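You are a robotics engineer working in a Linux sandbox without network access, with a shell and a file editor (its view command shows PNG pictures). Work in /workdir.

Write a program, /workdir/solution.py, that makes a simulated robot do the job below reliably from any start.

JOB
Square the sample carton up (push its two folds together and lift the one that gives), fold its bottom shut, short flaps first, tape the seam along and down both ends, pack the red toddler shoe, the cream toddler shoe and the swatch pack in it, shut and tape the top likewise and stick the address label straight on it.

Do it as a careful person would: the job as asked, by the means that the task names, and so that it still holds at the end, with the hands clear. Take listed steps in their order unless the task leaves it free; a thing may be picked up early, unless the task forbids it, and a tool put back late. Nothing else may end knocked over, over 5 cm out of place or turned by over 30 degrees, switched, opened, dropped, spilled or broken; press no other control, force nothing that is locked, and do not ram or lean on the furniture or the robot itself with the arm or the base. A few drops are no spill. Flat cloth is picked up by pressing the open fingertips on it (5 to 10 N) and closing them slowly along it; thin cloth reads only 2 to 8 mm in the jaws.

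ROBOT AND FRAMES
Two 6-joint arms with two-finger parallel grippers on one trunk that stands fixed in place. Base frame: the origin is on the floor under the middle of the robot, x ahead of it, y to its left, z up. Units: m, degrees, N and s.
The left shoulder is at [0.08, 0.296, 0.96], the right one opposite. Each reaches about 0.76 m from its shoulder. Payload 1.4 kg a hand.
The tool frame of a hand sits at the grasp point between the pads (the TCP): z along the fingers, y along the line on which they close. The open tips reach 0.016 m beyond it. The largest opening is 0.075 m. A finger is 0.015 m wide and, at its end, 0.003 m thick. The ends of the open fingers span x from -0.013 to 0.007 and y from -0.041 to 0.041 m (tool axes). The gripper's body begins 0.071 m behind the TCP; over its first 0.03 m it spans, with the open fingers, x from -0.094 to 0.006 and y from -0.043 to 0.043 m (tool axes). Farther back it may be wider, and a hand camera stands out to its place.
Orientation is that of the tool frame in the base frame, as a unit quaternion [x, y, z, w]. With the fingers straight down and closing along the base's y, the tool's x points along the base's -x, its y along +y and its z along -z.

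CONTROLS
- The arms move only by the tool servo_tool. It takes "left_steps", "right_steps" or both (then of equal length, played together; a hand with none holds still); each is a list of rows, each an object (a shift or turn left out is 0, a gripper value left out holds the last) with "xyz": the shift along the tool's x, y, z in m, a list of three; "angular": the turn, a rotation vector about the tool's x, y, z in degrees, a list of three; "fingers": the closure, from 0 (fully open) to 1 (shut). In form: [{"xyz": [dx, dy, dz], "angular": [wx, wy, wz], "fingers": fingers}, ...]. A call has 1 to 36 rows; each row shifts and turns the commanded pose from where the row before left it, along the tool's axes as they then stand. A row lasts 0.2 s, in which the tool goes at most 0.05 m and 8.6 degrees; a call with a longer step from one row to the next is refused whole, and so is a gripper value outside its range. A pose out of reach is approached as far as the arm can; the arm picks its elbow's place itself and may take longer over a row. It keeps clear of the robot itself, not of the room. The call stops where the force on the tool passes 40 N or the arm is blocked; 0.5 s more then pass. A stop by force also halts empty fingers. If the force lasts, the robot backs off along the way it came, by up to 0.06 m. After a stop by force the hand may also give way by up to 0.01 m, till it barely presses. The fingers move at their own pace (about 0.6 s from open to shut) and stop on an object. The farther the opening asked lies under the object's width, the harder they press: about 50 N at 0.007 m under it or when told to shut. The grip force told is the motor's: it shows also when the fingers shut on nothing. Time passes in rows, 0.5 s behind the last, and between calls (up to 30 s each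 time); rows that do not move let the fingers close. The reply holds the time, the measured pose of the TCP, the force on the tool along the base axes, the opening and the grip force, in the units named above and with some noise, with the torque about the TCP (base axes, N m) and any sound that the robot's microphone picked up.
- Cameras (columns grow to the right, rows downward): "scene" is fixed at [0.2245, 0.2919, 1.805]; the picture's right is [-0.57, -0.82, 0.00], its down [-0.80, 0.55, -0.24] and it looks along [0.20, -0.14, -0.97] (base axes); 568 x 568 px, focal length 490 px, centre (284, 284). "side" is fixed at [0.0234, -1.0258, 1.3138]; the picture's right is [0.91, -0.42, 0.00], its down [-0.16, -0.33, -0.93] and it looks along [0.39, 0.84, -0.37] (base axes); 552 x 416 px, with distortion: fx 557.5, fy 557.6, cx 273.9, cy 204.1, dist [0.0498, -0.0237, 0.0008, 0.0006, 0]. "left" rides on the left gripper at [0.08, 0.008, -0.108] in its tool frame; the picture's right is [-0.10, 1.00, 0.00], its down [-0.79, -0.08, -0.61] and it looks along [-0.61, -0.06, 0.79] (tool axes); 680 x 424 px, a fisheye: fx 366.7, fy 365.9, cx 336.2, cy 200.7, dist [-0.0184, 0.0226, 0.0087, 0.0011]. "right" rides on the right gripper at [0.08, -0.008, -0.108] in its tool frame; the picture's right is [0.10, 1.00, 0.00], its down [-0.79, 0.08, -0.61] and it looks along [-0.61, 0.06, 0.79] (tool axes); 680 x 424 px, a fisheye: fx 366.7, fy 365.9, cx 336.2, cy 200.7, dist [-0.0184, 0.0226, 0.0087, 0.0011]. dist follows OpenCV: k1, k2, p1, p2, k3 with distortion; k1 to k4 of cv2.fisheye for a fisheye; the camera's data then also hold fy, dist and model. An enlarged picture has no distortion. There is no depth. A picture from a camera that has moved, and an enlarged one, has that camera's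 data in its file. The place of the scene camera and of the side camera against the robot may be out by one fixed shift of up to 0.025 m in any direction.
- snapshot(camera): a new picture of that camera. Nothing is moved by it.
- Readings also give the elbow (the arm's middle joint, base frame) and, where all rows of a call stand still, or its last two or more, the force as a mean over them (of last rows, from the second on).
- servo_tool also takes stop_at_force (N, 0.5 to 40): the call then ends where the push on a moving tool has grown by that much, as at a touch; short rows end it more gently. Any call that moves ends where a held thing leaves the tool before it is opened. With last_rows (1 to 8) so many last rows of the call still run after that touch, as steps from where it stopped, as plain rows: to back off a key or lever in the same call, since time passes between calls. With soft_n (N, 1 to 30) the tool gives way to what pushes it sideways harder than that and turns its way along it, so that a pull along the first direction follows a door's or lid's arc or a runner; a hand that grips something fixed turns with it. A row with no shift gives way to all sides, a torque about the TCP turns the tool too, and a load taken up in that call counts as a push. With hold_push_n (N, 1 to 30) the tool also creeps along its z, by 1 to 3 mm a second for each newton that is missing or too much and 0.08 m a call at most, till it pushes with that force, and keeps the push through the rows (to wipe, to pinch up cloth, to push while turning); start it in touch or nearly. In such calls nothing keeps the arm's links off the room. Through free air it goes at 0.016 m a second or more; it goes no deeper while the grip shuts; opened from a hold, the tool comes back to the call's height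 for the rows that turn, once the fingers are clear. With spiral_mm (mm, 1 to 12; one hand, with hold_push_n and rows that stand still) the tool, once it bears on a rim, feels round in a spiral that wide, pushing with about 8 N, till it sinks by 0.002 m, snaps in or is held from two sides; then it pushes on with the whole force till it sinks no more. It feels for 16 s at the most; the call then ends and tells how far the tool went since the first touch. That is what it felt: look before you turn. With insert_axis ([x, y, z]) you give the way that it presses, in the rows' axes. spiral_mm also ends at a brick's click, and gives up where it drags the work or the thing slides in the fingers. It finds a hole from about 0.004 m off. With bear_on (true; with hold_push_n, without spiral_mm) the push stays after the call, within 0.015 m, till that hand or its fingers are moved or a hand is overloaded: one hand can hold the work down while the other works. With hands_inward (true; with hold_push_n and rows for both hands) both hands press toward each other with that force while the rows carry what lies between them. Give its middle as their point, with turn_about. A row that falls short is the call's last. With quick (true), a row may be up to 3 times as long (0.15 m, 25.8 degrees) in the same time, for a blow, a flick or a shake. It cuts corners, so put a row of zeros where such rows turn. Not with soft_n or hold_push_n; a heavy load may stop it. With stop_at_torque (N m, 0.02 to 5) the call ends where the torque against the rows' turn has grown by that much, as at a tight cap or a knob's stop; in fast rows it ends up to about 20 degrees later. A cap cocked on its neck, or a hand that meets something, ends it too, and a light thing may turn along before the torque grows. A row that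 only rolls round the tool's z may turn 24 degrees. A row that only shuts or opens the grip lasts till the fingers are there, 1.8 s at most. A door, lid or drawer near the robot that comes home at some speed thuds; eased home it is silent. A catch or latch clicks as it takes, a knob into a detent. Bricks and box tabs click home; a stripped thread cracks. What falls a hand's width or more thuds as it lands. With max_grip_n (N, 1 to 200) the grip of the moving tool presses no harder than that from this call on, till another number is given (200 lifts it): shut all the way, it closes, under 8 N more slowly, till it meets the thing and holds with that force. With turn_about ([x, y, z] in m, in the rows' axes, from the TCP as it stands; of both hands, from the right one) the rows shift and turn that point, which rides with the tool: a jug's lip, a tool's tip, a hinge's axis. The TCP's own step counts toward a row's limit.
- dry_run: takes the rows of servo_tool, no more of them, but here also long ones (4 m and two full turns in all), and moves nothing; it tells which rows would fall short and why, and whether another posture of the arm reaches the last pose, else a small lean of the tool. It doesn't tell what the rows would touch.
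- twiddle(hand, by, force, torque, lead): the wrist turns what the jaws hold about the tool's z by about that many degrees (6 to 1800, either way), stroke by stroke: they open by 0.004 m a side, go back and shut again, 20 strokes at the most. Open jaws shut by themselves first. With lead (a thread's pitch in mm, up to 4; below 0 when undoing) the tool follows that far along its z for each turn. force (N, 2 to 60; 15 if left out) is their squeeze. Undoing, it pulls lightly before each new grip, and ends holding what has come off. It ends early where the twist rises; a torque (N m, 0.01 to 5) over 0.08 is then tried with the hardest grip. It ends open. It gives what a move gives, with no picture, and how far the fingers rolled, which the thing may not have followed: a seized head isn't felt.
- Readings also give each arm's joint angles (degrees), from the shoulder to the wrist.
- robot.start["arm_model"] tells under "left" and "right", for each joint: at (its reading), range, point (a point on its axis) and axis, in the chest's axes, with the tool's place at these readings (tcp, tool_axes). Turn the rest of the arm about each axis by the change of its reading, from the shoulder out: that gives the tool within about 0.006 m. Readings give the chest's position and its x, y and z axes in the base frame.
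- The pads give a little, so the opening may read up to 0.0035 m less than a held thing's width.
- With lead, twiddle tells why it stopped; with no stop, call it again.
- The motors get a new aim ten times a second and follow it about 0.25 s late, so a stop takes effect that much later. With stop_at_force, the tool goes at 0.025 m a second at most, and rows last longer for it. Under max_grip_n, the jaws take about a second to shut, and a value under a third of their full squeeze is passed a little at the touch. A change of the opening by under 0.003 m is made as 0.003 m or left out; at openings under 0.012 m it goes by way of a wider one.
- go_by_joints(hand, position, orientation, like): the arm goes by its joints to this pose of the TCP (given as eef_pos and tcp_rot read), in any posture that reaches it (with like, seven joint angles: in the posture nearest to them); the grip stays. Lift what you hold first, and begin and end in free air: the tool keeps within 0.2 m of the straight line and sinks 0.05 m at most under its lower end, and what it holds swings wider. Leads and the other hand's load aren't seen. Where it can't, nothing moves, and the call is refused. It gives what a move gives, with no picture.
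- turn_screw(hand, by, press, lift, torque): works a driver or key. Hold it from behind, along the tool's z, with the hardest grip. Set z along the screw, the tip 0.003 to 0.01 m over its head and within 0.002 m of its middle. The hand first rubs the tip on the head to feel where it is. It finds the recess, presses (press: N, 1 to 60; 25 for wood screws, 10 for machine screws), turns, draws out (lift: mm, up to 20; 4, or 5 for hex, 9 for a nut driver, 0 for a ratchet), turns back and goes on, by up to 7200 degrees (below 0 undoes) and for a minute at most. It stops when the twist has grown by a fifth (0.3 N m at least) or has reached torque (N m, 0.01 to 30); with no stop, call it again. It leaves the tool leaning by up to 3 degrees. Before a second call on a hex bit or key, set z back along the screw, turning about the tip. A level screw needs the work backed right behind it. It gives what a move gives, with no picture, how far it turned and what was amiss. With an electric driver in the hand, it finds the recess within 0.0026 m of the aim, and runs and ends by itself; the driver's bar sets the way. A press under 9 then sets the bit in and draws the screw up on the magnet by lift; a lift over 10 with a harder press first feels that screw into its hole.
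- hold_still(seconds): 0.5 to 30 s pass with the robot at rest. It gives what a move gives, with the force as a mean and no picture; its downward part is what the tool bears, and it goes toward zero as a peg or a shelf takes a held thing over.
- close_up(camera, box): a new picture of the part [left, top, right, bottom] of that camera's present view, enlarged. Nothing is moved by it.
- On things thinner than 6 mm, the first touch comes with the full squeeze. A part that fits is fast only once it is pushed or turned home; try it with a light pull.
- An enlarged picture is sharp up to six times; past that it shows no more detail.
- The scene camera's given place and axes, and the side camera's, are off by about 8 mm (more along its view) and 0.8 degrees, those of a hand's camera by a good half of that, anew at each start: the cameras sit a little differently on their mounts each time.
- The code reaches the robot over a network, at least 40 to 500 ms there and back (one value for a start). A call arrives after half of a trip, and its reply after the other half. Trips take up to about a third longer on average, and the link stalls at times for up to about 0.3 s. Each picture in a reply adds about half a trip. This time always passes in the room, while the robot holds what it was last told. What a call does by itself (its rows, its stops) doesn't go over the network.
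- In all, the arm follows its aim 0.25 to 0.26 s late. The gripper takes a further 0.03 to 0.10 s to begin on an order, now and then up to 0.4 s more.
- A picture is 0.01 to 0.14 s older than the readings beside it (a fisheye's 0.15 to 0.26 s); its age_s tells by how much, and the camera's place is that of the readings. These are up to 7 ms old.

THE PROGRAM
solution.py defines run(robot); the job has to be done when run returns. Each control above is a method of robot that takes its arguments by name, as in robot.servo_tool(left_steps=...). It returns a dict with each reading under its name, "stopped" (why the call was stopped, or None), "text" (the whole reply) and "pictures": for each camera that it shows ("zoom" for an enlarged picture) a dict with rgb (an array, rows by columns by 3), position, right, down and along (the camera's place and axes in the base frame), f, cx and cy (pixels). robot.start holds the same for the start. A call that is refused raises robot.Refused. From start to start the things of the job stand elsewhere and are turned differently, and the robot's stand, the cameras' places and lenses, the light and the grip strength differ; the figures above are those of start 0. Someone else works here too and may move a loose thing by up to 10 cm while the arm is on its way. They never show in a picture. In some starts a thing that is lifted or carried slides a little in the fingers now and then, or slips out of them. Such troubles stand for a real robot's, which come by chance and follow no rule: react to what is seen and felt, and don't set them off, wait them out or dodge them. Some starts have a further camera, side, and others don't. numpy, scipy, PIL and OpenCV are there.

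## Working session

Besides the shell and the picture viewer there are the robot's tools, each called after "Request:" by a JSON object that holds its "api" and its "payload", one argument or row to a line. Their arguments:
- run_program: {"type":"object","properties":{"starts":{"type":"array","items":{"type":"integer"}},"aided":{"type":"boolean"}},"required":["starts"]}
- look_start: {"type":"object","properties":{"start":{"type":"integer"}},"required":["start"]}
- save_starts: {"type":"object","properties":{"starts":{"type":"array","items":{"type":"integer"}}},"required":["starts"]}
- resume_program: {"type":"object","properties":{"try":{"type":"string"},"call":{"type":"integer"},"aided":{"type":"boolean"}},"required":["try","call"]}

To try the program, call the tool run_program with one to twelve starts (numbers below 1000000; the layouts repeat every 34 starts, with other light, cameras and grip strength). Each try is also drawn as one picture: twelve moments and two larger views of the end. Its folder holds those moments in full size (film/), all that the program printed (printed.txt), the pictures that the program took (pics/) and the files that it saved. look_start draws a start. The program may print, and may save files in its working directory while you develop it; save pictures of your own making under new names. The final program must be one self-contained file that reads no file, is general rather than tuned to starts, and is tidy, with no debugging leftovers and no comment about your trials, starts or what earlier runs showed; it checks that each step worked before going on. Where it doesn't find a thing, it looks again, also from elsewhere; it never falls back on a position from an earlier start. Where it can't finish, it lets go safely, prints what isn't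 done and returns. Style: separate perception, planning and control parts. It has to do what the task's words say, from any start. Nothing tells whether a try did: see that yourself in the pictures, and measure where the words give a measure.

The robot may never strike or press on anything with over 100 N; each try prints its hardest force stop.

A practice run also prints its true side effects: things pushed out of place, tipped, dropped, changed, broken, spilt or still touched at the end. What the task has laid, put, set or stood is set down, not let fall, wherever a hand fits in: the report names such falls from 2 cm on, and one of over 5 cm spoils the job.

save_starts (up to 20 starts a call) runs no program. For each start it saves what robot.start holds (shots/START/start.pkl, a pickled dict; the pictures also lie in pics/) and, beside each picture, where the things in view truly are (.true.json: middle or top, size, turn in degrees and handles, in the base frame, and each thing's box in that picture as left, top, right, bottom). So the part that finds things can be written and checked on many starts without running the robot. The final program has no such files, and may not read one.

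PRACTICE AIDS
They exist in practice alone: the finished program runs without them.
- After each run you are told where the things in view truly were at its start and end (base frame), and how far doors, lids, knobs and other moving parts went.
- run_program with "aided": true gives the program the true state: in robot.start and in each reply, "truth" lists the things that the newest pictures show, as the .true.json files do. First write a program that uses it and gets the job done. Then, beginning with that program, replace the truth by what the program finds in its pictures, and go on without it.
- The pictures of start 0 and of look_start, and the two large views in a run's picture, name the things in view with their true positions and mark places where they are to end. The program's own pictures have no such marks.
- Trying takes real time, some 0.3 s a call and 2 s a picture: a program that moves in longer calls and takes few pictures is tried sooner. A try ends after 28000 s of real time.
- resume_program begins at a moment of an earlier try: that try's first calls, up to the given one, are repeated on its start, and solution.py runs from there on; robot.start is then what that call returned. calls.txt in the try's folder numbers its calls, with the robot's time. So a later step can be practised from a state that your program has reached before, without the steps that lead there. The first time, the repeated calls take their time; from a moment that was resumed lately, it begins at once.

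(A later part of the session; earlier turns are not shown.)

```bash
cd /workdir && cat src/e_job.py
```

```text
# ======================================================================================================
# JOB
# ======================================================================================================

FINDERS = {'gun': find_gun, 'label': find_label_on_feeder, 'red shoe': find_red_shoe, 'cream shoe': find_cream_shoe,
           'swatch pack': find_swatch}
SIGHTS = ((25, 30, 0), (0, 12, 0), (-5, 5, 45), (25, 10, 90), (5, 30, 90))
TRIES = 4


def retried(step):
    """A step that is begun anew after a mishap."""
    def tries(job, *arguments):
        for _ in range(TRIES - 1):
            try:
                return step(job, *arguments)
            except Trouble as trouble:
                print(f'Trying again: {trouble}.')
                job.let_go()
                if job.carton:
                    job.see_carton(job.carton, *job.hoped)
        return step(job, *arguments)

    return tries


@dataclass
class Held:
    """A thing in a hand, with the phases by which it was taken and balls round it."""
    name: str
    hand: str
    phases: dict
    balls: np.ndarray


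class Job:
    def __init__(self, robot):
        self.arms, self.eyes = Arms(robot), Eyes(robot)
        self.bench = Bench((0, 1), {})
        self.carton = self.station = self.held = None
        self.hoped = []
        self.leg_rips = 0

    def steps(self):
        return [('find the things', self.survey),
                ('square the carton up', self.square),
                ('stand it bottom up', partial(self.tip, False)),
                ('fold the short bottom flaps', partial(self.fold_short_flaps, 152)),
                ('fold the long bottom flaps', self.fold_long_bottom_flaps),
                ('tape the bottom', self.tape),
                ('lay the carton down', partial(self.tip, True)),
                ('stand it on its bottom', partial(self.tip, False)),
                ('pack the swatch pack', partial(self.pack, 'swatch pack', (0.081, 0))),
                ('turn the free end to the right', self.turn_round),
                ('pack the red shoe', partial(self.pack, 'red shoe', (0.041, 0.034))),
                ('pack the cream shoe', partial(self.pack, 'cream shoe', (0.041, -0.031))),
                ('fold the short top flaps', partial(self.fold_short_flaps, 110)),
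                ('fold the long top flaps', self.straddle),
                ('tape the top', self.tape),
                ('stick the label on', self.stick_label),
                ('clear the hands', self.stand_aside)]

    # --- Getting about ---

    def load(self, hand):
        return self.held.balls if self.held and self.held.hand == hand else NO_BALLS

    def balls(self, *hands):
        arms = self.arms
        return np.vstack([arm_balls(hand, arms.true_joints(hand), arms.opening(hand), self.load(hand)) for hand in hands or SIDE])

    def travel(self, goals):
        """Takes hands to their goals round all that stands in the way: together if they can, else one by one."""
        arms = self.arms
        carried = [self.held.name] if self.held and self.held.name != 'label' else []
        boxes = self.bench.boxes(*carried) + (self.carton.boxes() if self.carton else [UNSEEN_THINGS])

        def route(hand, other):
            goal = goals[hand]
            return find_route(hand, arms.true_joints(hand), inverse(hand, goal.tcp, goal.axes)[0].clip(JOINT_LOW, JOINT_HIGH),
                              max(goal.opening, arms.opening(hand)), self.load(hand), boxes, other)

        def swept(hand, way):
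            return arm_balls(hand, way, FULL_OPENING, self.load(hand))

        def follow(ways):
            every = 3 if max(np.abs(np.diff(way, axis=0)).max() for way in ways.values()) < 2.5 else 1
            arms.move({hand: [aim_of(hand, joints, goals[hand]) for joints in way[every:-1:every]] + [goals[hand]]
                       for hand, way in ways.items()}, step=0.025 if self.held else 0.04, swing=8)

        if len(goals) == 2:
            ways = {hand: route(hand, NO_BALLS)[0] for hand in goals}
            gaps = gap_between(*(swept(*item) for item in ways.items()))
            if gaps.min() > min(0.02, gaps[0] - 0.003, gaps[-1] - 0.003):
                return follow(ways)
        for hand in sorted(goals, key=lambda hand: -SIDE[hand] * (goals[hand].tcp - arms.pose(hand)[0])[1]):
            follow({hand: route(hand, self.balls(of_hand(hand, 'right', 'left')))[0]})

    def stand_aside(self, *hands, swing=55):
        self.travel({hand: aside(hand, swing) for hand in hands or SIDE})

    def come(self, paths):
        self.travel({hand: path[0] for hand, path in paths.items()})
        if any(path[1:] for path in paths.values()):
            self.arms.move({hand: path[1:] or path for hand, path in paths.items()}, step=0.018)
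        self.arms.settle(*paths)

    def ready(self, plan):
        """The stroke of a plan; the carton is first shifted if the arms have too little room for it where it stands."""
        stroke = plan(self.carton, self.bench)
        if not stroke.sound:
            better = best_place(plan, self.carton, self.bench)
            if better.strain < stroke.strain - 0.15:
                self.shift(better.place)
                stroke = plan(self.carton, self.bench)
        if stroke.strain > 2:
            raise Trouble('the arms have no room for it')
        return stroke

    def draw_back(self):
        """Both hands stop pushing and leave the work the way their fingers came."""
        def way_out(hand):
            aim = self.arms.where(hand)
            if not self.load(hand).size:
                aim = replace(aim, weight=0.0)
            if isinstance(self.carton, Carton) and self.carton.upper == OPEN and self.carton.hollow().distance(aim.tcp) < -0.015:
                return [aim, aim.shifted(UP * (self.carton.rim + FLAP + 0.05 - aim.tcp[2]))]
            clear = aim.shifted(UP * 0.035 - aim.axes[:, 2] * 0.03)
            return [aim, clear if inverse(hand, clear.tcp, clear.axes)[1] > 0 else aim]

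        with suppress(Blocked):
            self.arms.work({hand: way_out(hand) for hand in SIDE})

    def let_go(self):
        """Frees the hands after a mishap; what they still hold goes back to its place."""
        if self.held and not self.holds(self.held.name, self.held.hand):
            self.held = None
        self.draw_back()
        if self.held:
            self.put_back()
        self.stand_aside()

    # --- Looking ---

    def look(self, centre, radius):
        return self.eyes.zoom(centre, radius, self.balls())

    def see_carton(self, *states):
        """Finds the carton in one of these states, the first being the one expected."""
        self.carton = states[0]
        for swing, radius in ((None, 0.25), (45, 0.28), (85, 0.42)):
            if swing:
                self.stand_aside(swing=swing)
            found = find_carton(self.look(at_height(self.carton.centre, TABLE + 0.08), radius + 0.04 * isinstance(self.carton, FlatCarton)), *states)
            if found:
                self.carton, self.hoped = found, []
                return
        raise Trouble('the carton is not as it should be')

    def search(self, known):
        """Looks for a thing: where it was, then all over the table with the arms out of the way, then from the hands."""
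        if known:
            yield self.look(known.centre, 0.2)
        for swing in (95, 60):
            self.stand_aside(swing=swing)
            if known:
                yield self.look(known.centre, 0.25)
            yield from (self.look(np.array([0.48, y, TABLE]), 0.3) for y in (0.4, 0, -0.4))
        spots = [np.array([x, y, TABLE]) for y in (0.42, 0.17, -0.4) for x in (0.33, 0.46, 0.6)]
        for spot in [known.centre] + spots if known else spots:
            stroke = plan_peek(spot, self.bench, self.carton.boxes())
            if stroke.strain < 1:
                (hand,) = stroke.phases['come']
                self.come(stroke.phases['come'])
                yield self.eyes.from_above(hand, self.arms.pose(hand), self.arms.read_pose(hand))

    def see_thing(self, name, looks=()):
        for look in itertools.chain(looks, self.search(self.bench.things.get(name))):
            found = FINDERS[name](look)
            if found:
                self.bench.things[name] = found
                return found
        raise Trouble(f'the {name} is nowhere to be seen')

    @retried
    def calibrate(self):
        arms, eyes = self.arms, self.eyes
        for swing in (70, 100):
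            self.stand_aside(swing=swing)
            flat = find_flat_carton(eyes.overview(self.balls())) or find_flat_carton(self.look(np.array([0.45, -0.1, TABLE]), 0.4))
            if flat:
                break
        else:
            raise Trouble('the carton is nowhere to be seen')
        hand_looks = {hand: [] for hand in SIDE}
        for angles in SIGHTS:
            self.come(plan_sight(flat, self.bench, *angles).phases['come'])
            for hand in SIDE:
                hand_looks[hand].append((eyes.as_read(hand), arms.joints(hand)))
        self.stand_aside(swing=95)
        scene_look = self.look(flat.centre, 0.29)
        still = find_carton(scene_look, flat)
        if not still or np.linalg.norm(still.centre - flat.centre) > 0.012:
            raise Trouble('the carton has moved')
        calibration = Calibration(still, scene_look, hand_looks)
        if calibration.solve() < 0.55:
            raise Trouble('the cameras disagree about the carton')
        arms.correct(calibration.arm_error)
        eyes.scene_error, eyes.mount_error = calibration.scene_error, calibration.mount_error
        self.carton = calibration.flat

    def survey(self):
        self.calibrate()
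        self.bench.edge = find_table_edge(self.eyes.overview(self.balls()))
        looks = [self.look(np.array([0.46, y, TABLE]), 0.28) for y in (0.32, -0.38)]
        for name in FINDERS:
            self.see_thing(name, looks)

    # --- Taking things ---

    def holds(self, name, hand):
        return abs(self.arms.opening(hand) - self.bench.things[name].GRIPPED) < 0.011

    def take(self, name, phases, balls):
        arms, (hand,) = self.arms, phases['grasp']
        self.come(phases['reach'])
        arms.move(phases['grasp'], step=0.01)
        if np.linalg.norm(arms.lag(hand)) > 0.014:
            raise Trouble(f'the fingers do not get round the {name}')
        arms.settle(hand)
        arms.grip(hand, 0, self.bench.things[name].SQUEEZE)
        arms.wait(0.5)
        if not self.holds(name, hand):
            arms.grip(hand, phases['grasp'][hand][-1].opening)
            raise Trouble(f'the fingers missed the {name}')
        self.held = Held(name, hand, phases, balls)
        arms.work(phases['lift'], 0.006 if name == 'label' else 0.012)
        if not self.holds(name, hand):
            raise Trouble(f'the {name} slipped out')

    def put_back(self):
        arms, hand = self.arms, self.held.hand
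        reach, grasp, lift = (self.held.phases[name][hand][::-1] for name in ('reach', 'grasp', 'lift'))
        self.come({hand: lift})
        arms.work({hand: [replace(grasp[0], opening=0)]}, 0.006)
        arms.grip(hand, grasp[0].opening)
        self.held = None
        arms.move({hand: grasp + reach}, step=0.02)

    # --- Moving the carton ---

    def handle(self, stroke):
        """Plays a stroke that needs no feeling, and looks at what came of it."""
        come, *work, go = stroke.phases.values()
        self.come(come)
        self.hoped = [stroke.result]
        for paths in work:
            self.arms.work(paths)
        self.arms.move(go, step=0.02)
        self.see_carton(stroke.result, self.carton)

    @retried
    def shift(self, goal):
        for _ in range(7):
            if abs(goal.heading - self.carton.heading) < 6 and np.linalg.norm((goal.centre - self.carton.centre)[:2]) < 0.014:
                self.carton = replace(self.carton, heading=wrap(self.carton.heading + 90, 180) - 90)
                return
            plan = plan_drag if isinstance(goal, FlatCarton) else plan_shift
            self.handle(plan(self.carton, self.bench, goal))
        raise Trouble('the carton does not go where it is needed')

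    def turn_round(self):
        self.shift(self.carton.moved(0, 0, 180))

    @retried
    def tip(self, lying):
        if not self.station:
            beside_gun = np.array([0.4, self.bench.things['gun'].centre[1] - 0.25, TABLE])
            self.station = plan_tape(Carton(beside_gun, -85, SHUT), self.bench, movable=True).place
        if self.carton.lying != lying:
            self.handle(self.ready(partial(plan_tip, goal=self.station)))
        if self.carton.lying != lying:
            raise Trouble('the carton did not turn over')

    # --- Folding ---

    @retried
    def square(self):
        arms = self.arms
        flat = isinstance(self.carton, FlatCarton)
        if not flat and abs(self.carton.shear) < 15:
            return
        stroke = self.ready(plan_square) if flat else plan_square(self.carton.flattened(), self.bench)
        phases, along = stroke.phases, self.carton.along
        felt = {hand: ZERO for hand in SIDE}
        self.hoped = [stroke.result] + [replace(stroke.result, shear=shear) for shear in (-45, -65)]

        def work(paths, step=0.012):
            arms.work({hand: [aim.shifted(felt[hand]) for aim in path] for hand, path in paths.items()}, step)

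        if flat:
            self.come(phases['come'])
            work(phases['touch'], 0.005)
            if any(arms.lag(hand)[2] < -0.015 for hand in SIDE):
                raise Trouble('a fingertip does not get down beside its fold')
            work(phases['close'], 0.005)
            felt = {hand: -along * (arms.lag(hand) @ along) - UP * arms.lag(hand)[2].clip(-0.005, 0.005) for hand in SIDE}
            if abs((felt['left'] - felt['right']) @ along) > 0.022:
                raise Trouble('the fingertips missed the folds')
            work(phases['lift'], 0.005)
            for left, right in zip(*phases['press'].values()):
                if (arms.lag('right') - arms.lag('left')) @ along > 0.04:
                    raise Trouble('the fingertips lost the folds')
                work({'left': [left], 'right': [right]})
                if arms.lag('right')[2] < 0.004:
                    break
            work(phases['raise'])
            if np.linalg.norm(arms.lag('right') - arms.lag('left')) > 0.05:
                raise Trouble('the fold did not give')
            work(phases['open'])
            work(phases['regrip'])
        else:
            self.come({hand: [path[-1].shifted(UP * up) for up in (0.1, 0.003)] for hand, path in phases['regrip'].items()})
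        for name in ('erect', 'bear', 'yield', 'overbend'):
            work(phases[name], 0.02 if name == 'yield' else 0.012)
        arms.wait(14)
        work(phases['ease'])
        arms.move(phases['go'])
        self.see_carton(*self.hoped, self.carton)
        if isinstance(self.carton, FlatCarton) or abs(self.carton.shear) > 15:
            raise Trouble('the carton is not square')

    def fold(self, stroke):
        """Folds flaps and keeps them down for a while, so that they spring back less."""
        arms = self.arms
        come, *work, ease, go = stroke.phases.values()
        self.come(come)
        self.hoped = [stroke.result]
        for paths in work:
            arms.work(paths)
            if any(arms.lag(hand) @ arms.aim[hand].push > 0.025 * np.linalg.norm(arms.aim[hand].push) for hand in SIDE):
                raise Trouble('a flap does not go down')
        arms.wait(14)
        arms.work(ease)
        arms.move(go, step=0.02)
        self.see_carton(stroke.result)

    @retried
    def fold_short_flaps(self, bend):
        self.fold(self.ready(partial(plan_short_flaps, bend=bend)))

    def fold_long_bottom_flaps(self):
        try:
            self.fold(self.ready(plan_long_flaps))
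        except Trouble:
            self.let_go()
            self.see_carton(self.carton, *self.hoped)
            self.straddle()

    @retried
    def straddle(self):
        if not self.carton.upper[1]:
            self.fold(self.ready(plan_straddle))

    # --- Taping ---

    def tape(self):
        """Two strips that overlap in the middle of the seam, each running down one end."""
        self.leg_rips = 0
        self.tape_left_half()
        self.turn_round()
        self.leg_rips = 0
        self.tape_left_half()

    @retried
    def tape_left_half(self):
        arms = self.arms
        self.stand_aside('left')
        self.see_thing('gun')
        stroke = self.ready(plan_tape)
        hold, make_phases = stroke.result
        self.take('gun', stroke.phases, stroke.load)
        phases, across, astray = make_phases(self.carton, hold), self.carton.across, ZERO

        def roll(paths):
            """Moves the roller and steers it back onto the seam; tells whether tape was heard to unroll."""
            nonlocal astray
            arms.work({**paths, 'left': [aim.shifted(astray) for aim in paths['left']]}, 0.006, 3)
            astray = across * np.clip((astray + 0.6 * (self.carton.centre - arms.point('left'))) @ across, -0.012, 0.012)
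            if np.linalg.norm(arms.lag('left')) > 0.035:
                raise Trouble('the roller has left the carton')
            return 'rip' in arms.heard

        self.come(phases['come'])
        arms.work(phases['hold'], 0.006)
        if arms.lag('right')[2] < -0.014:
            raise Trouble('the flaps do not shut')
        self.hoped, self.carton = [self.carton], replace(self.carton, upper=SHUT, shear=0.0)
        self.come(phases['over'])
        for name in ('press', 'seam', 'end', 'round'):
            roll(phases[name])
        self.leg_rips += roll(phases['lean']) + sum(roll({'left': [aim]}) for aim in phases['leg']['left'])
        if self.leg_rips < 3:
            again = phases['leg']['left'][-2::-1] + phases['lean']['left'] + phases['leg']['left']
            self.leg_rips += sum(roll({'left': [replace(aim, push=aim.push * 1.3)]}) for aim in again)
        arms.work(phases['ease'])
        arms.work(phases['cut'], 0.015)
        arms.move(phases['go'], step=0.02)
        arms.work(phases['release'], 0.008)
        self.put_back()
        self.see_carton(self.carton, *self.hoped)
        if self.carton.upper != SHUT or not all(taped(self.look(self.carton.middle, 0.2), self.carton, self.carton.top)[:6]):
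            raise Trouble('the tape does not cover the seam')
        if self.leg_rips < 2:
            raise Trouble('the tape does not run down the end')

    # --- Packing and labelling ---

    @retried
    def pack(self, name, spot):
        arms = self.arms
        self.stand_aside(swing=95)
        if self.carton.hollow().distance(self.see_thing(name).centre) < 0:
            del self.bench.things[name]
            return
        stroke = self.ready(partial(plan_pack, name=name, spot=spot))
        phases = stroke.phases
        self.stand_aside('right', swing=95)
        self.take(name, phases, stroke.load)
        self.come(phases['over'])
        for aim in phases['lower']['left']:
            arms.move({'left': [aim]}, step=0.012)
            if arms.lag('left')[2] < -0.015 and arms.point('left')[2] > TABLE + 0.065:
                raise Trouble(f'the {name} does not go in')
        arms.work(phases['set'], 0.004)
        if not self.holds(name, 'left'):
            raise Trouble(f'the {name} slipped out')
        arms.grip('left', phases['go']['left'][0].opening)
        self.held = None
        del self.bench.things[name]
        arms.work(phases['go'], 0.015)
        self.see_carton(self.carton)

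    @retried
    def stick_label(self):
        arms = self.arms
        self.stand_aside(swing=95)
        self.see_thing('label')
        stroke = self.ready(plan_label)
        phases = stroke.phases
        self.stand_aside('left')
        self.take('label', phases, np.array([[0, 0, 0.06, 0.05]]))
        self.come(phases['over'])
        self.held.balls = NO_BALLS
        arms.move(phases['lay'], step=0.008)
        arms.settle('right')
        self.look(stroke.result.centre, 0.16)
        arms.work(phases['touch'])
        self.come(phases['near'])
        arms.work(phases['pin'], 0.006)
        arms.grip('right', 0.011)
        self.held = None
        arms.work(phases['go'], 0.006)
        arms.work(phases['dab'])
        self.stand_aside()
        print(find_label_on_carton(self.look(stroke.result.centre, 0.16), stroke.result))


def run(robot):
    job = Job(robot)
    steps = job.steps()
    for done, (_, step) in enumerate(steps):
        try:
            step()
        except (Trouble, robot.Refused) as trouble:
            with suppress(Trouble, robot.Refused):
                job.let_go()
            print(f'Stopped: {trouble}. Not done: {", ".join(name for name, _ in steps[done:])}.')
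            return
    print('The carton is packed, taped and labelled.')
```

```bash
cd /workdir && cat src/b_perception.py
```

```text
# ======================================================================================================
# PERCEPTION
# ======================================================================================================

BOX_EDGES = [(a, a + bit) for a in range(8) for bit in (1, 2, 4) if not a & bit]


class View:
    """A picture with its camera."""

    def __init__(self, picture):
        self.rgb = np.asarray(picture['rgb'], np.uint8)
        self.origin = np.array(picture['position'], float)
        self.axes = np.column_stack([picture['right'], picture['down'], picture['along']])
        self.focus = np.array([picture['f'], picture.get('fy', picture['f'])], float)
        self.middle = np.array([picture['cx'], picture['cy']], float) - 0.5
        self.fisheye = picture['dist'] if picture.get('model') == 'fisheye' else None

    def placed(self, origin, axes):
        view = copy.copy(self)
        view.origin, view.axes = origin, axes
        return view

    def project(self, points):
        local = (np.asarray(points) - self.origin) @ self.axes
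        if self.fisheye is None:
            return self.middle + self.focus * local[..., :2] / local[..., 2:]
        radius = np.linalg.norm(local[..., :2], axis=-1, keepdims=True) + 1e-9
        angle = np.arctan2(radius, local[..., 2:]).clip(0, 1.4)
        angle = angle * np.polyval([*self.fisheye[::-1], 1], angle ** 2)
        return self.middle + self.focus * local[..., :2] * angle / radius

    def on_level(self, pixels, z):
        """Where the rays through pixels of an undistorted picture meet the level z."""
        flat = (np.asarray(pixels, float) - self.middle) / self.focus
        rays = np.concatenate([flat, np.ones_like(flat[..., :1])], -1) @ self.axes.T
        return self.origin + rays * (z - self.origin[2]) / rays[..., 2:]

    def pixel_size(self, point):
        return np.linalg.norm(point - self.origin, axis=-1) / self.focus[0]

    def shows(self, pixels):
        return ((pixels > 3) & (pixels < np.array(self.rgb.shape[1::-1]) - 4)).all(-1)

    def silhouette(self, boxes):
        image = np.zeros(self.rgb.shape[:2], np.uint8)
        for box in boxes:
            points = self.project(box.corners() if self.fisheye is None else edge_points([box]))
            cv2.fillConvexPoly(image, cv2.convexHull(np.round(points * 16).astype(np.int32)), 1, shift=4)
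        return image > 0


def edge_points(boxes, count=10):
    """Points along the boxes' edges, leaving out the very short ones."""
    ends = np.array([box.corners() for box in boxes])[:, BOX_EDGES].reshape(-1, 2, 3)
    ends = ends[np.linalg.norm(ends[:, 0] - ends[:, 1], axis=1) > 0.012]
    share = ((np.arange(count) + 0.5) / count)[:, None]
    return (ends[:, :1] * (1 - share) + ends[:, 1:] * share).reshape(-1, 3)


def disc(radius):
    return cv2.getStructuringElement(cv2.MORPH_ELLIPSE, (2 * max(1, round(radius)) + 1,) * 2)


def morph(mask, operation, radius):
    return cv2.morphologyEx(mask.astype(np.uint8), operation, disc(radius)) > 0


def blobs(mask):
    """The connected parts of a mask with their holes filled, largest first."""
    contours = cv2.findContours(mask.astype(np.uint8), cv2.RETR_EXTERNAL, cv2.CHAIN_APPROX_NONE)[0]
    for contour in sorted(contours, key=cv2.contourArea, reverse=True):
        yield cv2.drawContours(np.zeros(mask.shape, np.uint8), [contour], 0, 1, -1) > 0


def signed_distance(mask):
    inside, outside = (cv2.distanceTransform(part.astype(np.uint8), cv2.DIST_L2, 5) for part in (mask, ~mask))
    return np.where(mask, 0.5 - inside, outside - 0.5).clip(-1000, 1000).astype(float)


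def sample(image, pixels):
    return map_coordinates(image, np.moveaxis(pixels[..., ::-1], -1, 0), order=1, mode='nearest')


def outline_of(view, boxes):
    """Which of the boxes' edge points lie on their outline in the view."""
    pixels = view.project(edge_points(boxes))
    silhouette = morph(view.silhouette(boxes), cv2.MORPH_CLOSE, 0.005 / view.pixel_size(boxes[0].centre))
    return view.shows(pixels) & (sample(signed_distance(silhouette), pixels) > -1.3)


def table_white(view):
    """The table's colour in a view."""
    spots = np.stack(np.meshgrid(np.arange(0.3, 0.68, 0.01), np.arange(-0.5, 0.55, 0.01), [TABLE]), -1).reshape(-1, 3)
    pixels = view.project(spots)
    columns, rows = pixels[view.shows(pixels)].astype(int).T
    colours = view.rgb[rows, columns].astype(float)
    if len(colours) < 50:
        raise Trouble('the table is not in view')
    blue = colours[:, 2]
    low, high = np.percentile(blue[blue >= 0.68 * np.percentile(blue, 98)], (45, 80))
    return np.median(colours[(blue >= low) & (blue <= high)], axis=0)


class Look:
    """A view with its colours against the table's (how red, yellow and bright) and the part that the arms hide."""

    def __init__(self, view, white, balls=()):
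        self.view = view
        level = (cv2.GaussianBlur(view.rgb.astype(np.float32), (0, 0), 0.7) + 2) / (white + 2)
        self.red = np.log(level[..., 0] / level[..., 1])
        self.yellow = np.log(level[..., 1] / level[..., 2])
        self.bright = level[..., 1]
        warm = self.red + self.yellow
        self.brown = (warm > 0.27) & (self.red > 0.3 * self.yellow) & (self.red < 1.5 * self.yellow) & (self.bright > 0.045)
        self.card = self.brown & (warm < 0.85) & (self.bright > 0.2)
        self.reddish = (self.red > 0.35) & (self.yellow < 0.35 * self.red)
        self.blue = (self.yellow < -0.2) & (self.red < 0.05)
        self.dark = (self.bright < 0.45) & (np.abs(self.red) + np.abs(self.yellow) < 0.3) | (self.bright < 0.1)
        hidden = np.zeros(self.red.shape, np.uint8)
        for ball in balls:
            centre = np.clip(view.project(ball[:3]), -1e5, 1e5).astype(int)
            cv2.circle(hidden, tuple(centre.tolist()), int((ball[3] + 0.012) / view.pixel_size(ball[:3])), 1, -1)
        self.hidden = hidden > 0

    def patches(self, mask, z, least=0.0):
        """Each connected part of a mask, with the rectangle that it covers on the level z: (part, place, length, width)."""
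        for part in blobs(mask):
            contour = max(cv2.findContours(part.astype(np.uint8), cv2.RETR_EXTERNAL, cv2.CHAIN_APPROX_NONE)[0], key=len)
            points = self.view.on_level(contour[:, 0], z)[:, :2].astype(np.float32)
            if cv2.contourArea(points) < least:
                return
            centre, size, angle = cv2.minAreaRect(points * 1000)
            place = Placed(np.array([centre[0] / 1000, centre[1] / 1000, z]), angle + 90 * (size[1] > size[0]))
            yield part, place, max(size) / 1000, min(size) / 1000

    def clean(self, mask, specks=0.0, gaps=0.0):
        """A mask without specks and gaps up to these radii."""
        size = (self.view.origin[2] - TABLE - 0.05) / self.view.focus[0]
        if specks:
            mask = morph(mask, cv2.MORPH_OPEN, specks / size)
        return morph(mask, cv2.MORPH_CLOSE, gaps / size) if gaps else mask

    def at(self, image, points):
        return sample(image.astype(float), self.view.project(np.array(points)))

    def fit(self, mask, model, count, reach=0.012):
        """Fits the outline of model(x), a list of boxes, to a mask; gives x and the share of the outline that agrees."""
        distance, x = signed_distance(mask), np.zeros(count + 1)
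        size = self.view.pixel_size(model(x)[0].centre)
        for scale in (reach, reach / 3, 0.0015):
            outline = outline_of(self.view, model(x))
            seen = outline & (self.at(self.hidden, edge_points(model(x))) < 0.5)
            if seen.sum() <= 0.45 * outline.sum():
                return x, 0.0

            def misfit(x):
                """The last of x is how many mm the mask spills over the outline."""
                return (self.at(distance, edge_points(model(x))[seen]) * size + x[-1] / 1000) / scale

            x = least_squares(lambda x: np.r_[misfit(x), 0.02 * x, x[-1] * 0.001 / scale], x, loss='cauchy', max_nfev=15, ftol=1e-3).x
        agrees = np.abs(misfit(x)) < 2.2
        slopes = np.array([misfit(x + step) - misfit(x - step) for step in np.eye(count + 1)[:2] * 2])[:, agrees] * 1.5 / 4
        return x, float(agrees.mean()) * (np.linalg.eigvalsh(slopes @ slopes.T)[0] > 3 and abs(x[-1]) < 7)


def nudged(thing, x):
    """A thing shifted by x[0] and x[1] mm and turned by x[2] degrees."""
    return thing.moved(x[0] / 1000, x[1] / 1000, x[2])


def in_reach(place):
    return 0.15 < place.centre[0] < 0.78 and abs(place.centre[1]) < 0.68


def find_flat_carton(look):
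    mask = look.clean(look.card, 0.002, 0.005)
    for _, place, length, width in look.patches(look.clean(mask, 0.02), TABLE + 0.01, 0.05):
        if abs(length - 2 * FlatCarton.HALF) < 0.04 and abs(width - HEIGHT - 2 * FLAP) < 0.04:
            def slot_brightness(flat):
                return min(look.at(look.bright, [flat.spot(along, across, TABLE + 0.012) for across in (-0.11, -0.08, 0.08, 0.11)]).mean()
                           for along in WIDTH - flat.HALF + np.arange(-0.02, 0.02, 0.001))

            flat = min((FlatCarton(place.centre, wrap(place.heading + half)) for half in (0, 180)), key=slot_brightness)
            x, agreement = look.fit(mask, lambda x: nudged(flat, x).boxes(), 3)
            if agreement > 0.6:
                return nudged(flat, x)
    return None


def find_carton(look, *states):
    """The flat or squared carton, in that one of the states which fits best; their places need only be rough."""
    mask = look.clean(look.card if isinstance(states[0], FlatCarton) else look.brown, 0.002, 0.005)
    mask &= np.any([part for part, *_ in look.patches(mask, TABLE, 0.003)] or [mask], axis=0)
    bulk = next(blobs(look.clean(next(blobs(mask), mask), 0.03)), None)
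    if bulk is None:
        return None

    def middle(image):
        return look.view.on_level(np.argwhere(image).mean(0)[::-1], TABLE + 0.1)

    def fit(start):
        sheared = isinstance(start, Carton) and start.lower == OPEN and start.upper != SHUT

        def varied(x):
            return replace(nudged(start, x), shear=start.shear + x[3]) if sheared else nudged(start, x)

        x, agreement = look.fit(mask, lambda x: varied(x).boxes(), 3 + sheared)
        covered = look.view.silhouette(varied(x).boxes()) & ~look.hidden
        return agreement * (agreement > 0.62 and mask[covered].mean() > 0.9 and top_agrees(look, varied(x))), varied(x)

    offsets = [(middle(bulk) - middle(look.view.silhouette(state.boxes())))[:2] for state in states]
    for share, turned in [(0, 0)] + [(1, turned) for turned in (0, 15, -15, 35, -35, 60, -60, 90)]:
        agreement, carton = max((fit(state.moved(*offset * share, turned)) for state, offset in zip(states, offsets)), key=lambda found: found[0])
        if agreement:
            return carton
    return None


def top_agrees(look, carton):
    """With one end shut, a lying carton has nearly the outline of a standing one; its top is plain, theirs taped or hollow."""
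    if isinstance(carton, FlatCarton) or {carton.upper, carton.lower} != {OPEN, SHUT}:
        return True
    z = TABLE + (WIDTH + 2 * BOARD if carton.lying else HEIGHT + FLAP)
    spots = [carton.spot(along, across, z) for along in np.linspace(-0.11, 0.11, 23) for across in np.linspace(-0.075, 0.04, 6)]
    darker, brighter = np.percentile(look.at(look.bright, spots)[look.at(look.hidden, spots) < 0.5], (15, 85))
    shaded, has_tape = darker < 0.45 * brighter, np.mean(taped(look, carton, z)) > 0.4
    if carton.lying:
        return not shaded and not has_tape
    return has_tape or carton.upper == OPEN


def taped(look, carton, z):
    """For each twelfth of the carton's middle line, from left to right: whether its colour differs from the card's beside it."""
    def colour(along, offsets):
        points = [carton.spot(along + step, offset, z) for step in (-0.003, 0, 0.003) for offset in offsets]
        return np.median([look.at(look.red, points), look.at(look.yellow, points)], axis=1)

    return [np.linalg.norm(colour(along, (-0.014, -0.008, 0.008, 0.014)) - colour(along, (-0.04, -0.034, 0.034, 0.04))) > 0.05
            for along in (np.arange(12) - 5.5) * LENGTH / 12]


def find_gun(look):
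    parts = [patch for patch in look.patches(look.clean(look.reddish, 0.002), TABLE + 0.04, 0.001) if in_reach(patch[1])]
    hubs = [place for _, place, length, width in parts if 0.06 < width and length < 0.095]
    for (part, place, length, width), hub in itertools.product(parts, hubs):
        ahead, aside, _ = (hub.centre - place.centre) @ place.axes
        if 0.09 < length < 0.15 and width < 0.04 and 0.09 < abs(ahead) < 0.15 and 0.005 < aside * np.sign(ahead) < 0.045:
            heading = wrap(place.heading + 180 * (ahead < 0))
            gun = Gun(place.centre - yaw(heading) @ Gun.HANDLE, heading)
            x, agreement = look.fit(part, lambda x: nudged(gun, x).handle(), 3, reach=0.006)
            if agreement > 0.6:
                return nudged(gun, x)
    return None


def as_shoe(look, mask, mark=None):
    """The part of a mask that has the size of a shoe and covers the mark."""
    for part, place, length, width in look.patches(mask, TABLE + 0.02, 0.0035):
        if 0.125 < length < 0.16 and 0.041 < width < 0.068 and in_reach(place) and (mark is None or part[mark].mean() > 0.8):
            points = look.view.on_level(np.argwhere(part)[:, ::-1], TABLE + 0.02)[:, :2]
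            shoe = Shoe(place.centre, heading_of(np.linalg.eigh(np.cov(points.T))[1][:, 1]))
            return replace(shoe, centre=shoe.centre + shoe.across * ((points.mean(0) - shoe.centre[:2]) @ shoe.across[:2]))
    return None


def find_red_shoe(look):
    insoles = look.brown, look.brown & look.clean(look.reddish, gaps=0.025)
    return next(filter(None, (as_shoe(look, look.clean(look.clean(look.reddish | insole, gaps=0.004), 0.004)) for insole in insoles)), None)


def find_cream_shoe(look):
    """Its brown insole tells where it is; a little more yellow than the table, or a sharp edge, tells its outline."""
    yellow = cv2.GaussianBlur(look.yellow, (0, 0), 1.5)
    edge = np.abs(cv2.GaussianBlur(look.bright, (0, 0), 3) - look.bright)
    for insole, place, length, width in look.patches(look.clean(look.brown, 0.002, 0.002), TABLE + 0.025, 0.0005):
        rim = morph(insole, cv2.MORPH_DILATE, 0.008 / look.view.pixel_size(place.centre)) & ~insole
        if length < 0.095 and width < 0.045 and length > 1.6 * width and in_reach(place) and look.reddish[rim].mean() < 0.1:
            table = np.median(look.at(yellow, place.centre + turn(UP, np.arange(0, 360, 10)) @ (0.07, 0, 0)))
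            for step, sharp in itertools.product((0.04, 0.03, 0.055, 0.022), (0.06, 0.035)):
                shoe = as_shoe(look, look.clean(np.any(list(itertools.islice(blobs(look.clean(
                    (yellow > table + step) | (edge > sharp) | insole, gaps=0.002)), 12)), axis=0), 0.007), insole)
                if shoe:
                    return shoe
    return None


def find_swatch(look):
    """The pack is blue at both ends of its white band."""
    mask = look.clean(look.blue, 0.002)
    ends = [patch for patch in look.patches(mask, TABLE + Swatch.SIZE[2], 0.0003) if in_reach(patch[1]) and patch[2] < 0.09]
    for first, second in itertools.combinations_with_replacement(ends, 2):
        hull = cv2.convexHull(np.argwhere(first[0] | second[0])[:, ::-1].astype(np.int32))
        both = cv2.fillConvexPoly(np.zeros(mask.shape, np.uint8), hull, 1)
        _, place, length, width = next(look.patches(both, TABLE + Swatch.SIZE[2]))
        if abs(length - Swatch.SIZE[0]) < 0.012 and abs(width - Swatch.SIZE[1]) < 0.012:
            return Swatch(place.centre, place.heading)
    return None


def find_label_on_feeder(look):
    """The label is the bright tongue that reaches into the dark top of the feeder."""
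    top = TABLE + Label.FEEDER_HEIGHT
    dark = look.clean(look.dark, 0.004)
    for part, place, length, width in look.patches(dark, top, 0.004):
        if not (length < 0.19 and width > 0.1 and in_reach(place)):
            continue
        hull = cv2.fillConvexPoly(np.zeros(dark.shape, np.uint8), cv2.convexHull(np.argwhere(part)[:, ::-1].astype(np.int32)), 1)
        for _, tongue, _, _ in look.patches(look.clean((hull > 0) & ~part, 0.01), top, 0.004):
            labels = [Label(tongue.centre, wrap(tongue.heading + quarter)) for quarter in (0, 90, 180, 270)]
            label = min(labels, key=lambda label: look.at(part, [label.spot(out, aside, top) for out in (0.046, 0.051, 0.056)
                                                                 for aside in (-0.02, 0, 0.02)]).mean())
            label = replace(label, centre=label.spot(0.012, 0, top))
            free_end = look.view.silhouette([label.block((0.025, 0.1), (-0.07, 0.07), 0.074, 0.076)])
            shown = copy.copy(look)
            shown.hidden = look.hidden | free_end
            x, agreement = shown.fit(~part, lambda x: nudged(label, x).sheet(), 3, reach=0.006)
            if agreement > 0.75:
                return nudged(label, x)
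    return None


def find_label_on_carton(look, expected):
    white = (look.red + look.yellow < 0.1) & (look.bright > 0.6)
    mask = look.clean(look.clean(white, gaps=0.004), 0.004)
    x, agreement = look.fit(mask, lambda x: nudged(expected, x).sheet(), 3)
    return nudged(expected, x) if agreement > 0.55 else None


def find_table_edge(look):
    """The table's front edge, as x = slope * y + offset."""
    xs, ys = np.arange(0.55, 0.1, -0.004), np.arange(-0.26, 0.1, 0.02)
    covered = look.clean((look.bright > 0.62) | look.brown | look.reddish, gaps=0.01)
    ends = np.array([xs[np.argmin(np.r_[look.at(covered, [(x, y, TABLE) for x in xs[:-1]]) > 0.5, False])] for y in ys])
    slope = np.median((ends[8:] - ends[:-8]) / (ys[8:] - ys[:-8]))
    return slope, np.median(ends - slope * ys)


def find_fingertips(looks, camera):
    """The open fingertips in a hand's camera (placed in the tool frame): the top of what is dark in all of its looks."""
    fingers = morph(np.max([look.bright for look in looks], axis=0) < 0.42, cv2.MORPH_OPEN, 1)
    expected = camera.project(Calibration.FINGERTIPS)
    rows, columns = np.nonzero(np.any([part for part in itertools.islice(blobs(fingers), 2) if part[-60:].any()] or [fingers], axis=0))
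    tips = []
    for column, _ in expected:
        near = np.abs(columns - column) < 70
        if not near.any():
            return None
        end = near & (rows < rows[near].min() + 3)
        tips.append((columns[end].mean(), rows[near].min() - 0.5))
    return np.array(tips) if np.abs(tips - expected).max() < 65 else None


class Calibration:
    """Finds the errors of the arms' readings and of the cameras' places from the flat carton's outline in many looks."""
    FINGERTIPS = np.array([[0.005, -0.039, 0.016], [0.005, 0.039, 0.016]])
    FLAT_SPREAD = [0.03, 0.03, 3]
    SCENE_SPREAD = [0.014] * 3 + [0.6] * 3 + [1]
    HAND_SPREAD = [0.8, 0.8, 0.8, 2.5, 2.5, 2.5] + [0.006] * 3 + [0.005, 0.005, 0.011] + [0.4] * 3 + [1]

    def __init__(self, flat, scene_look, hand_looks):
        """hand_looks holds for each hand a list of (look, joint angles)."""
        self.start, self.scene_look, self.hand_looks = flat, scene_look, hand_looks
        self.spread = np.array(self.FLAT_SPREAD + self.SCENE_SPREAD + self.HAND_SPREAD * 2)
        self.cameras, self.tips = {}, {}
        for hand, looks in hand_looks.items():
            view, (tcp, axes, _, _) = looks[0][0].view, forward(hand, looks[0][1])
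            self.cameras[hand] = view.placed(axes.T @ (view.origin - tcp), axes.T @ view.axes)
            self.tips[hand] = find_fingertips([look for look, _ in looks], self.cameras[hand])
        self.looks = [scene_look] + [look for hand in SIDE for look, _ in hand_looks[hand]]
        self._unpack(np.zeros(len(self.spread)))
        self.distances = [signed_distance(self._carton_mask(look)) for look in self.looks]

    def _carton_mask(self, look):
        expected = look.view.silhouette(self.start.boxes())
        mask = morph(morph(look.card, cv2.MORPH_OPEN, 3), cv2.MORPH_CLOSE, 5)
        return np.any([part for part in itertools.islice(blobs(mask), 4) if expected[part].mean() > 0.4] or [mask], axis=0)

    def _unpack(self, x):
        flat, scene, *hands = np.split(x * self.spread, (3, 10, 26))
        self.flat = self.start.moved(*flat)
        self.scene_error = scene[:3], from_rotvec(scene[3:6])
        view = self.scene_look.view
        self.views = [view.placed(view.origin + scene[:3], self.scene_error[1] @ view.axes)]
        self.arm_error, self.mount_error, self.tip_misfit, self.spills = {}, {}, [], [scene[6]]
        for hand, values in zip(SIDE, hands):
            offsets, shift, slide, twist, spill = np.split(values, (6, 9, 12, 15))
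            self.spills += [*spill] * len(self.hand_looks[hand])
            self.arm_error[hand] = offsets, shift
            camera = self.cameras[hand]
            camera = camera.placed(camera.origin + camera.axes @ slide, camera.axes @ from_rotvec(twist))
            self.mount_error[hand] = camera.origin - self.cameras[hand].origin, camera.axes @ self.cameras[hand].axes.T
            tcps, frames, _, _ = forward(hand, np.array([joints for _, joints in self.hand_looks[hand]]) + offsets)
            self.views += [camera.placed(tcp + shift + axes @ camera.origin, axes @ camera.axes) for tcp, axes in zip(tcps, frames)]
            if self.tips[hand] is not None:
                self.tip_misfit.append((camera.project(self.FINGERTIPS) - self.tips[hand]).ravel() / 3)

    def solve(self):
        """Sets flat, scene_error, arm_error and mount_error; gives the share of all outlines that agrees."""
        x = np.zeros(len(self.spread))
        covers = [signed_distance(morph(look.dark, cv2.MORPH_OPEN, 5) | look.hidden) for look in self.looks]
        for scale in (40, 20, 8, 3, 1.5):
            points = edge_points(self.flat.boxes())
            chosen = [outline_of(view, self.flat.boxes()) & (sample(cover, view.project(points)) > min(scale, 15) + 3)
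                      for view, cover in zip(self.views, covers)]

            def misfit(x):
                self._unpack(x)
                points = edge_points(self.flat.boxes())
                return np.concatenate([sample(distance, view.project(points[seen])) + spill
                                       for view, distance, spill, seen in zip(self.views, self.distances, self.spills, chosen)])

            def residuals(x):
                off = misfit(x)
                return np.concatenate([0.25 * off / np.sqrt(1 + (off / scale) ** 2) / max(1, scale / 4), *self.tip_misfit, x])

            x = least_squares(residuals, x, max_nfev=8, ftol=2e-3).x
            off = misfit(x)
        return float(np.mean(np.abs(off) < 2.5))


class Eyes:
    """Takes the pictures, with the measured errors of the cameras' places taken out."""

    def __init__(self, robot):
        self.robot = robot
        self.scene = View(robot.start['pictures']['scene'])
        self.white = table_white(self.scene)
        self.scene_error = ZERO, EYE
        self.mount_error = {hand: (ZERO, EYE) for hand in SIDE}

    def overview(self, balls):
        self.scene = View(self.robot.snapshot(camera='scene')['pictures']['scene'])
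        self.white = table_white(self.scene)
        return Look(self._righted(self.scene), self.white, balls)

    def zoom(self, centre, radius, balls):
        view = self._righted(self.scene)
        middle, half = view.project(centre), radius / view.pixel_size(centre)
        size = np.array(view.rgb.shape[1::-1])
        box = np.r_[np.clip(middle - half, 0, size - 20), np.clip(middle + half, 20, size)].round().astype(int)
        return Look(self._righted(View(self.robot.close_up(camera='scene', box=box.tolist())['pictures']['zoom'])), self.white, balls)

    def as_read(self, hand):
        """A hand camera's look, from where the readings put it."""
        view = View(self.robot.snapshot(camera=hand)['pictures'][hand])
        return Look(view, table_white(view))

    def from_above(self, hand, pose, read_pose):
        """A hand camera's look, redrawn as if that camera looked straight down."""
        (tcp, axes), (read_tcp, read_axes), (slide, twist) = pose, read_pose, self.mount_error[hand]
        view = View(self.robot.snapshot(camera=hand)['pictures'][hand])
        view = view.placed(tcp + axes @ (read_axes.T @ (view.origin - read_tcp) + slide), axes @ twist @ read_axes.T @ view.axes)
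        down = View(dict(rgb=view.rgb, position=view.origin, right=-LEFTWARD, down=-AHEAD, along=-UP, f=420, cx=360, cy=360))
        pixels = view.project(down.on_level(np.indices((720, 720)).T, TABLE))
        down.rgb = cv2.remap(view.rgb, pixels.astype(np.float32), None, cv2.INTER_LINEAR)
        return Look(down, table_white(view))

    def _righted(self, view):
        shift, twist = self.scene_error
        return view.placed(view.origin + shift, twist @ view.axes)
```

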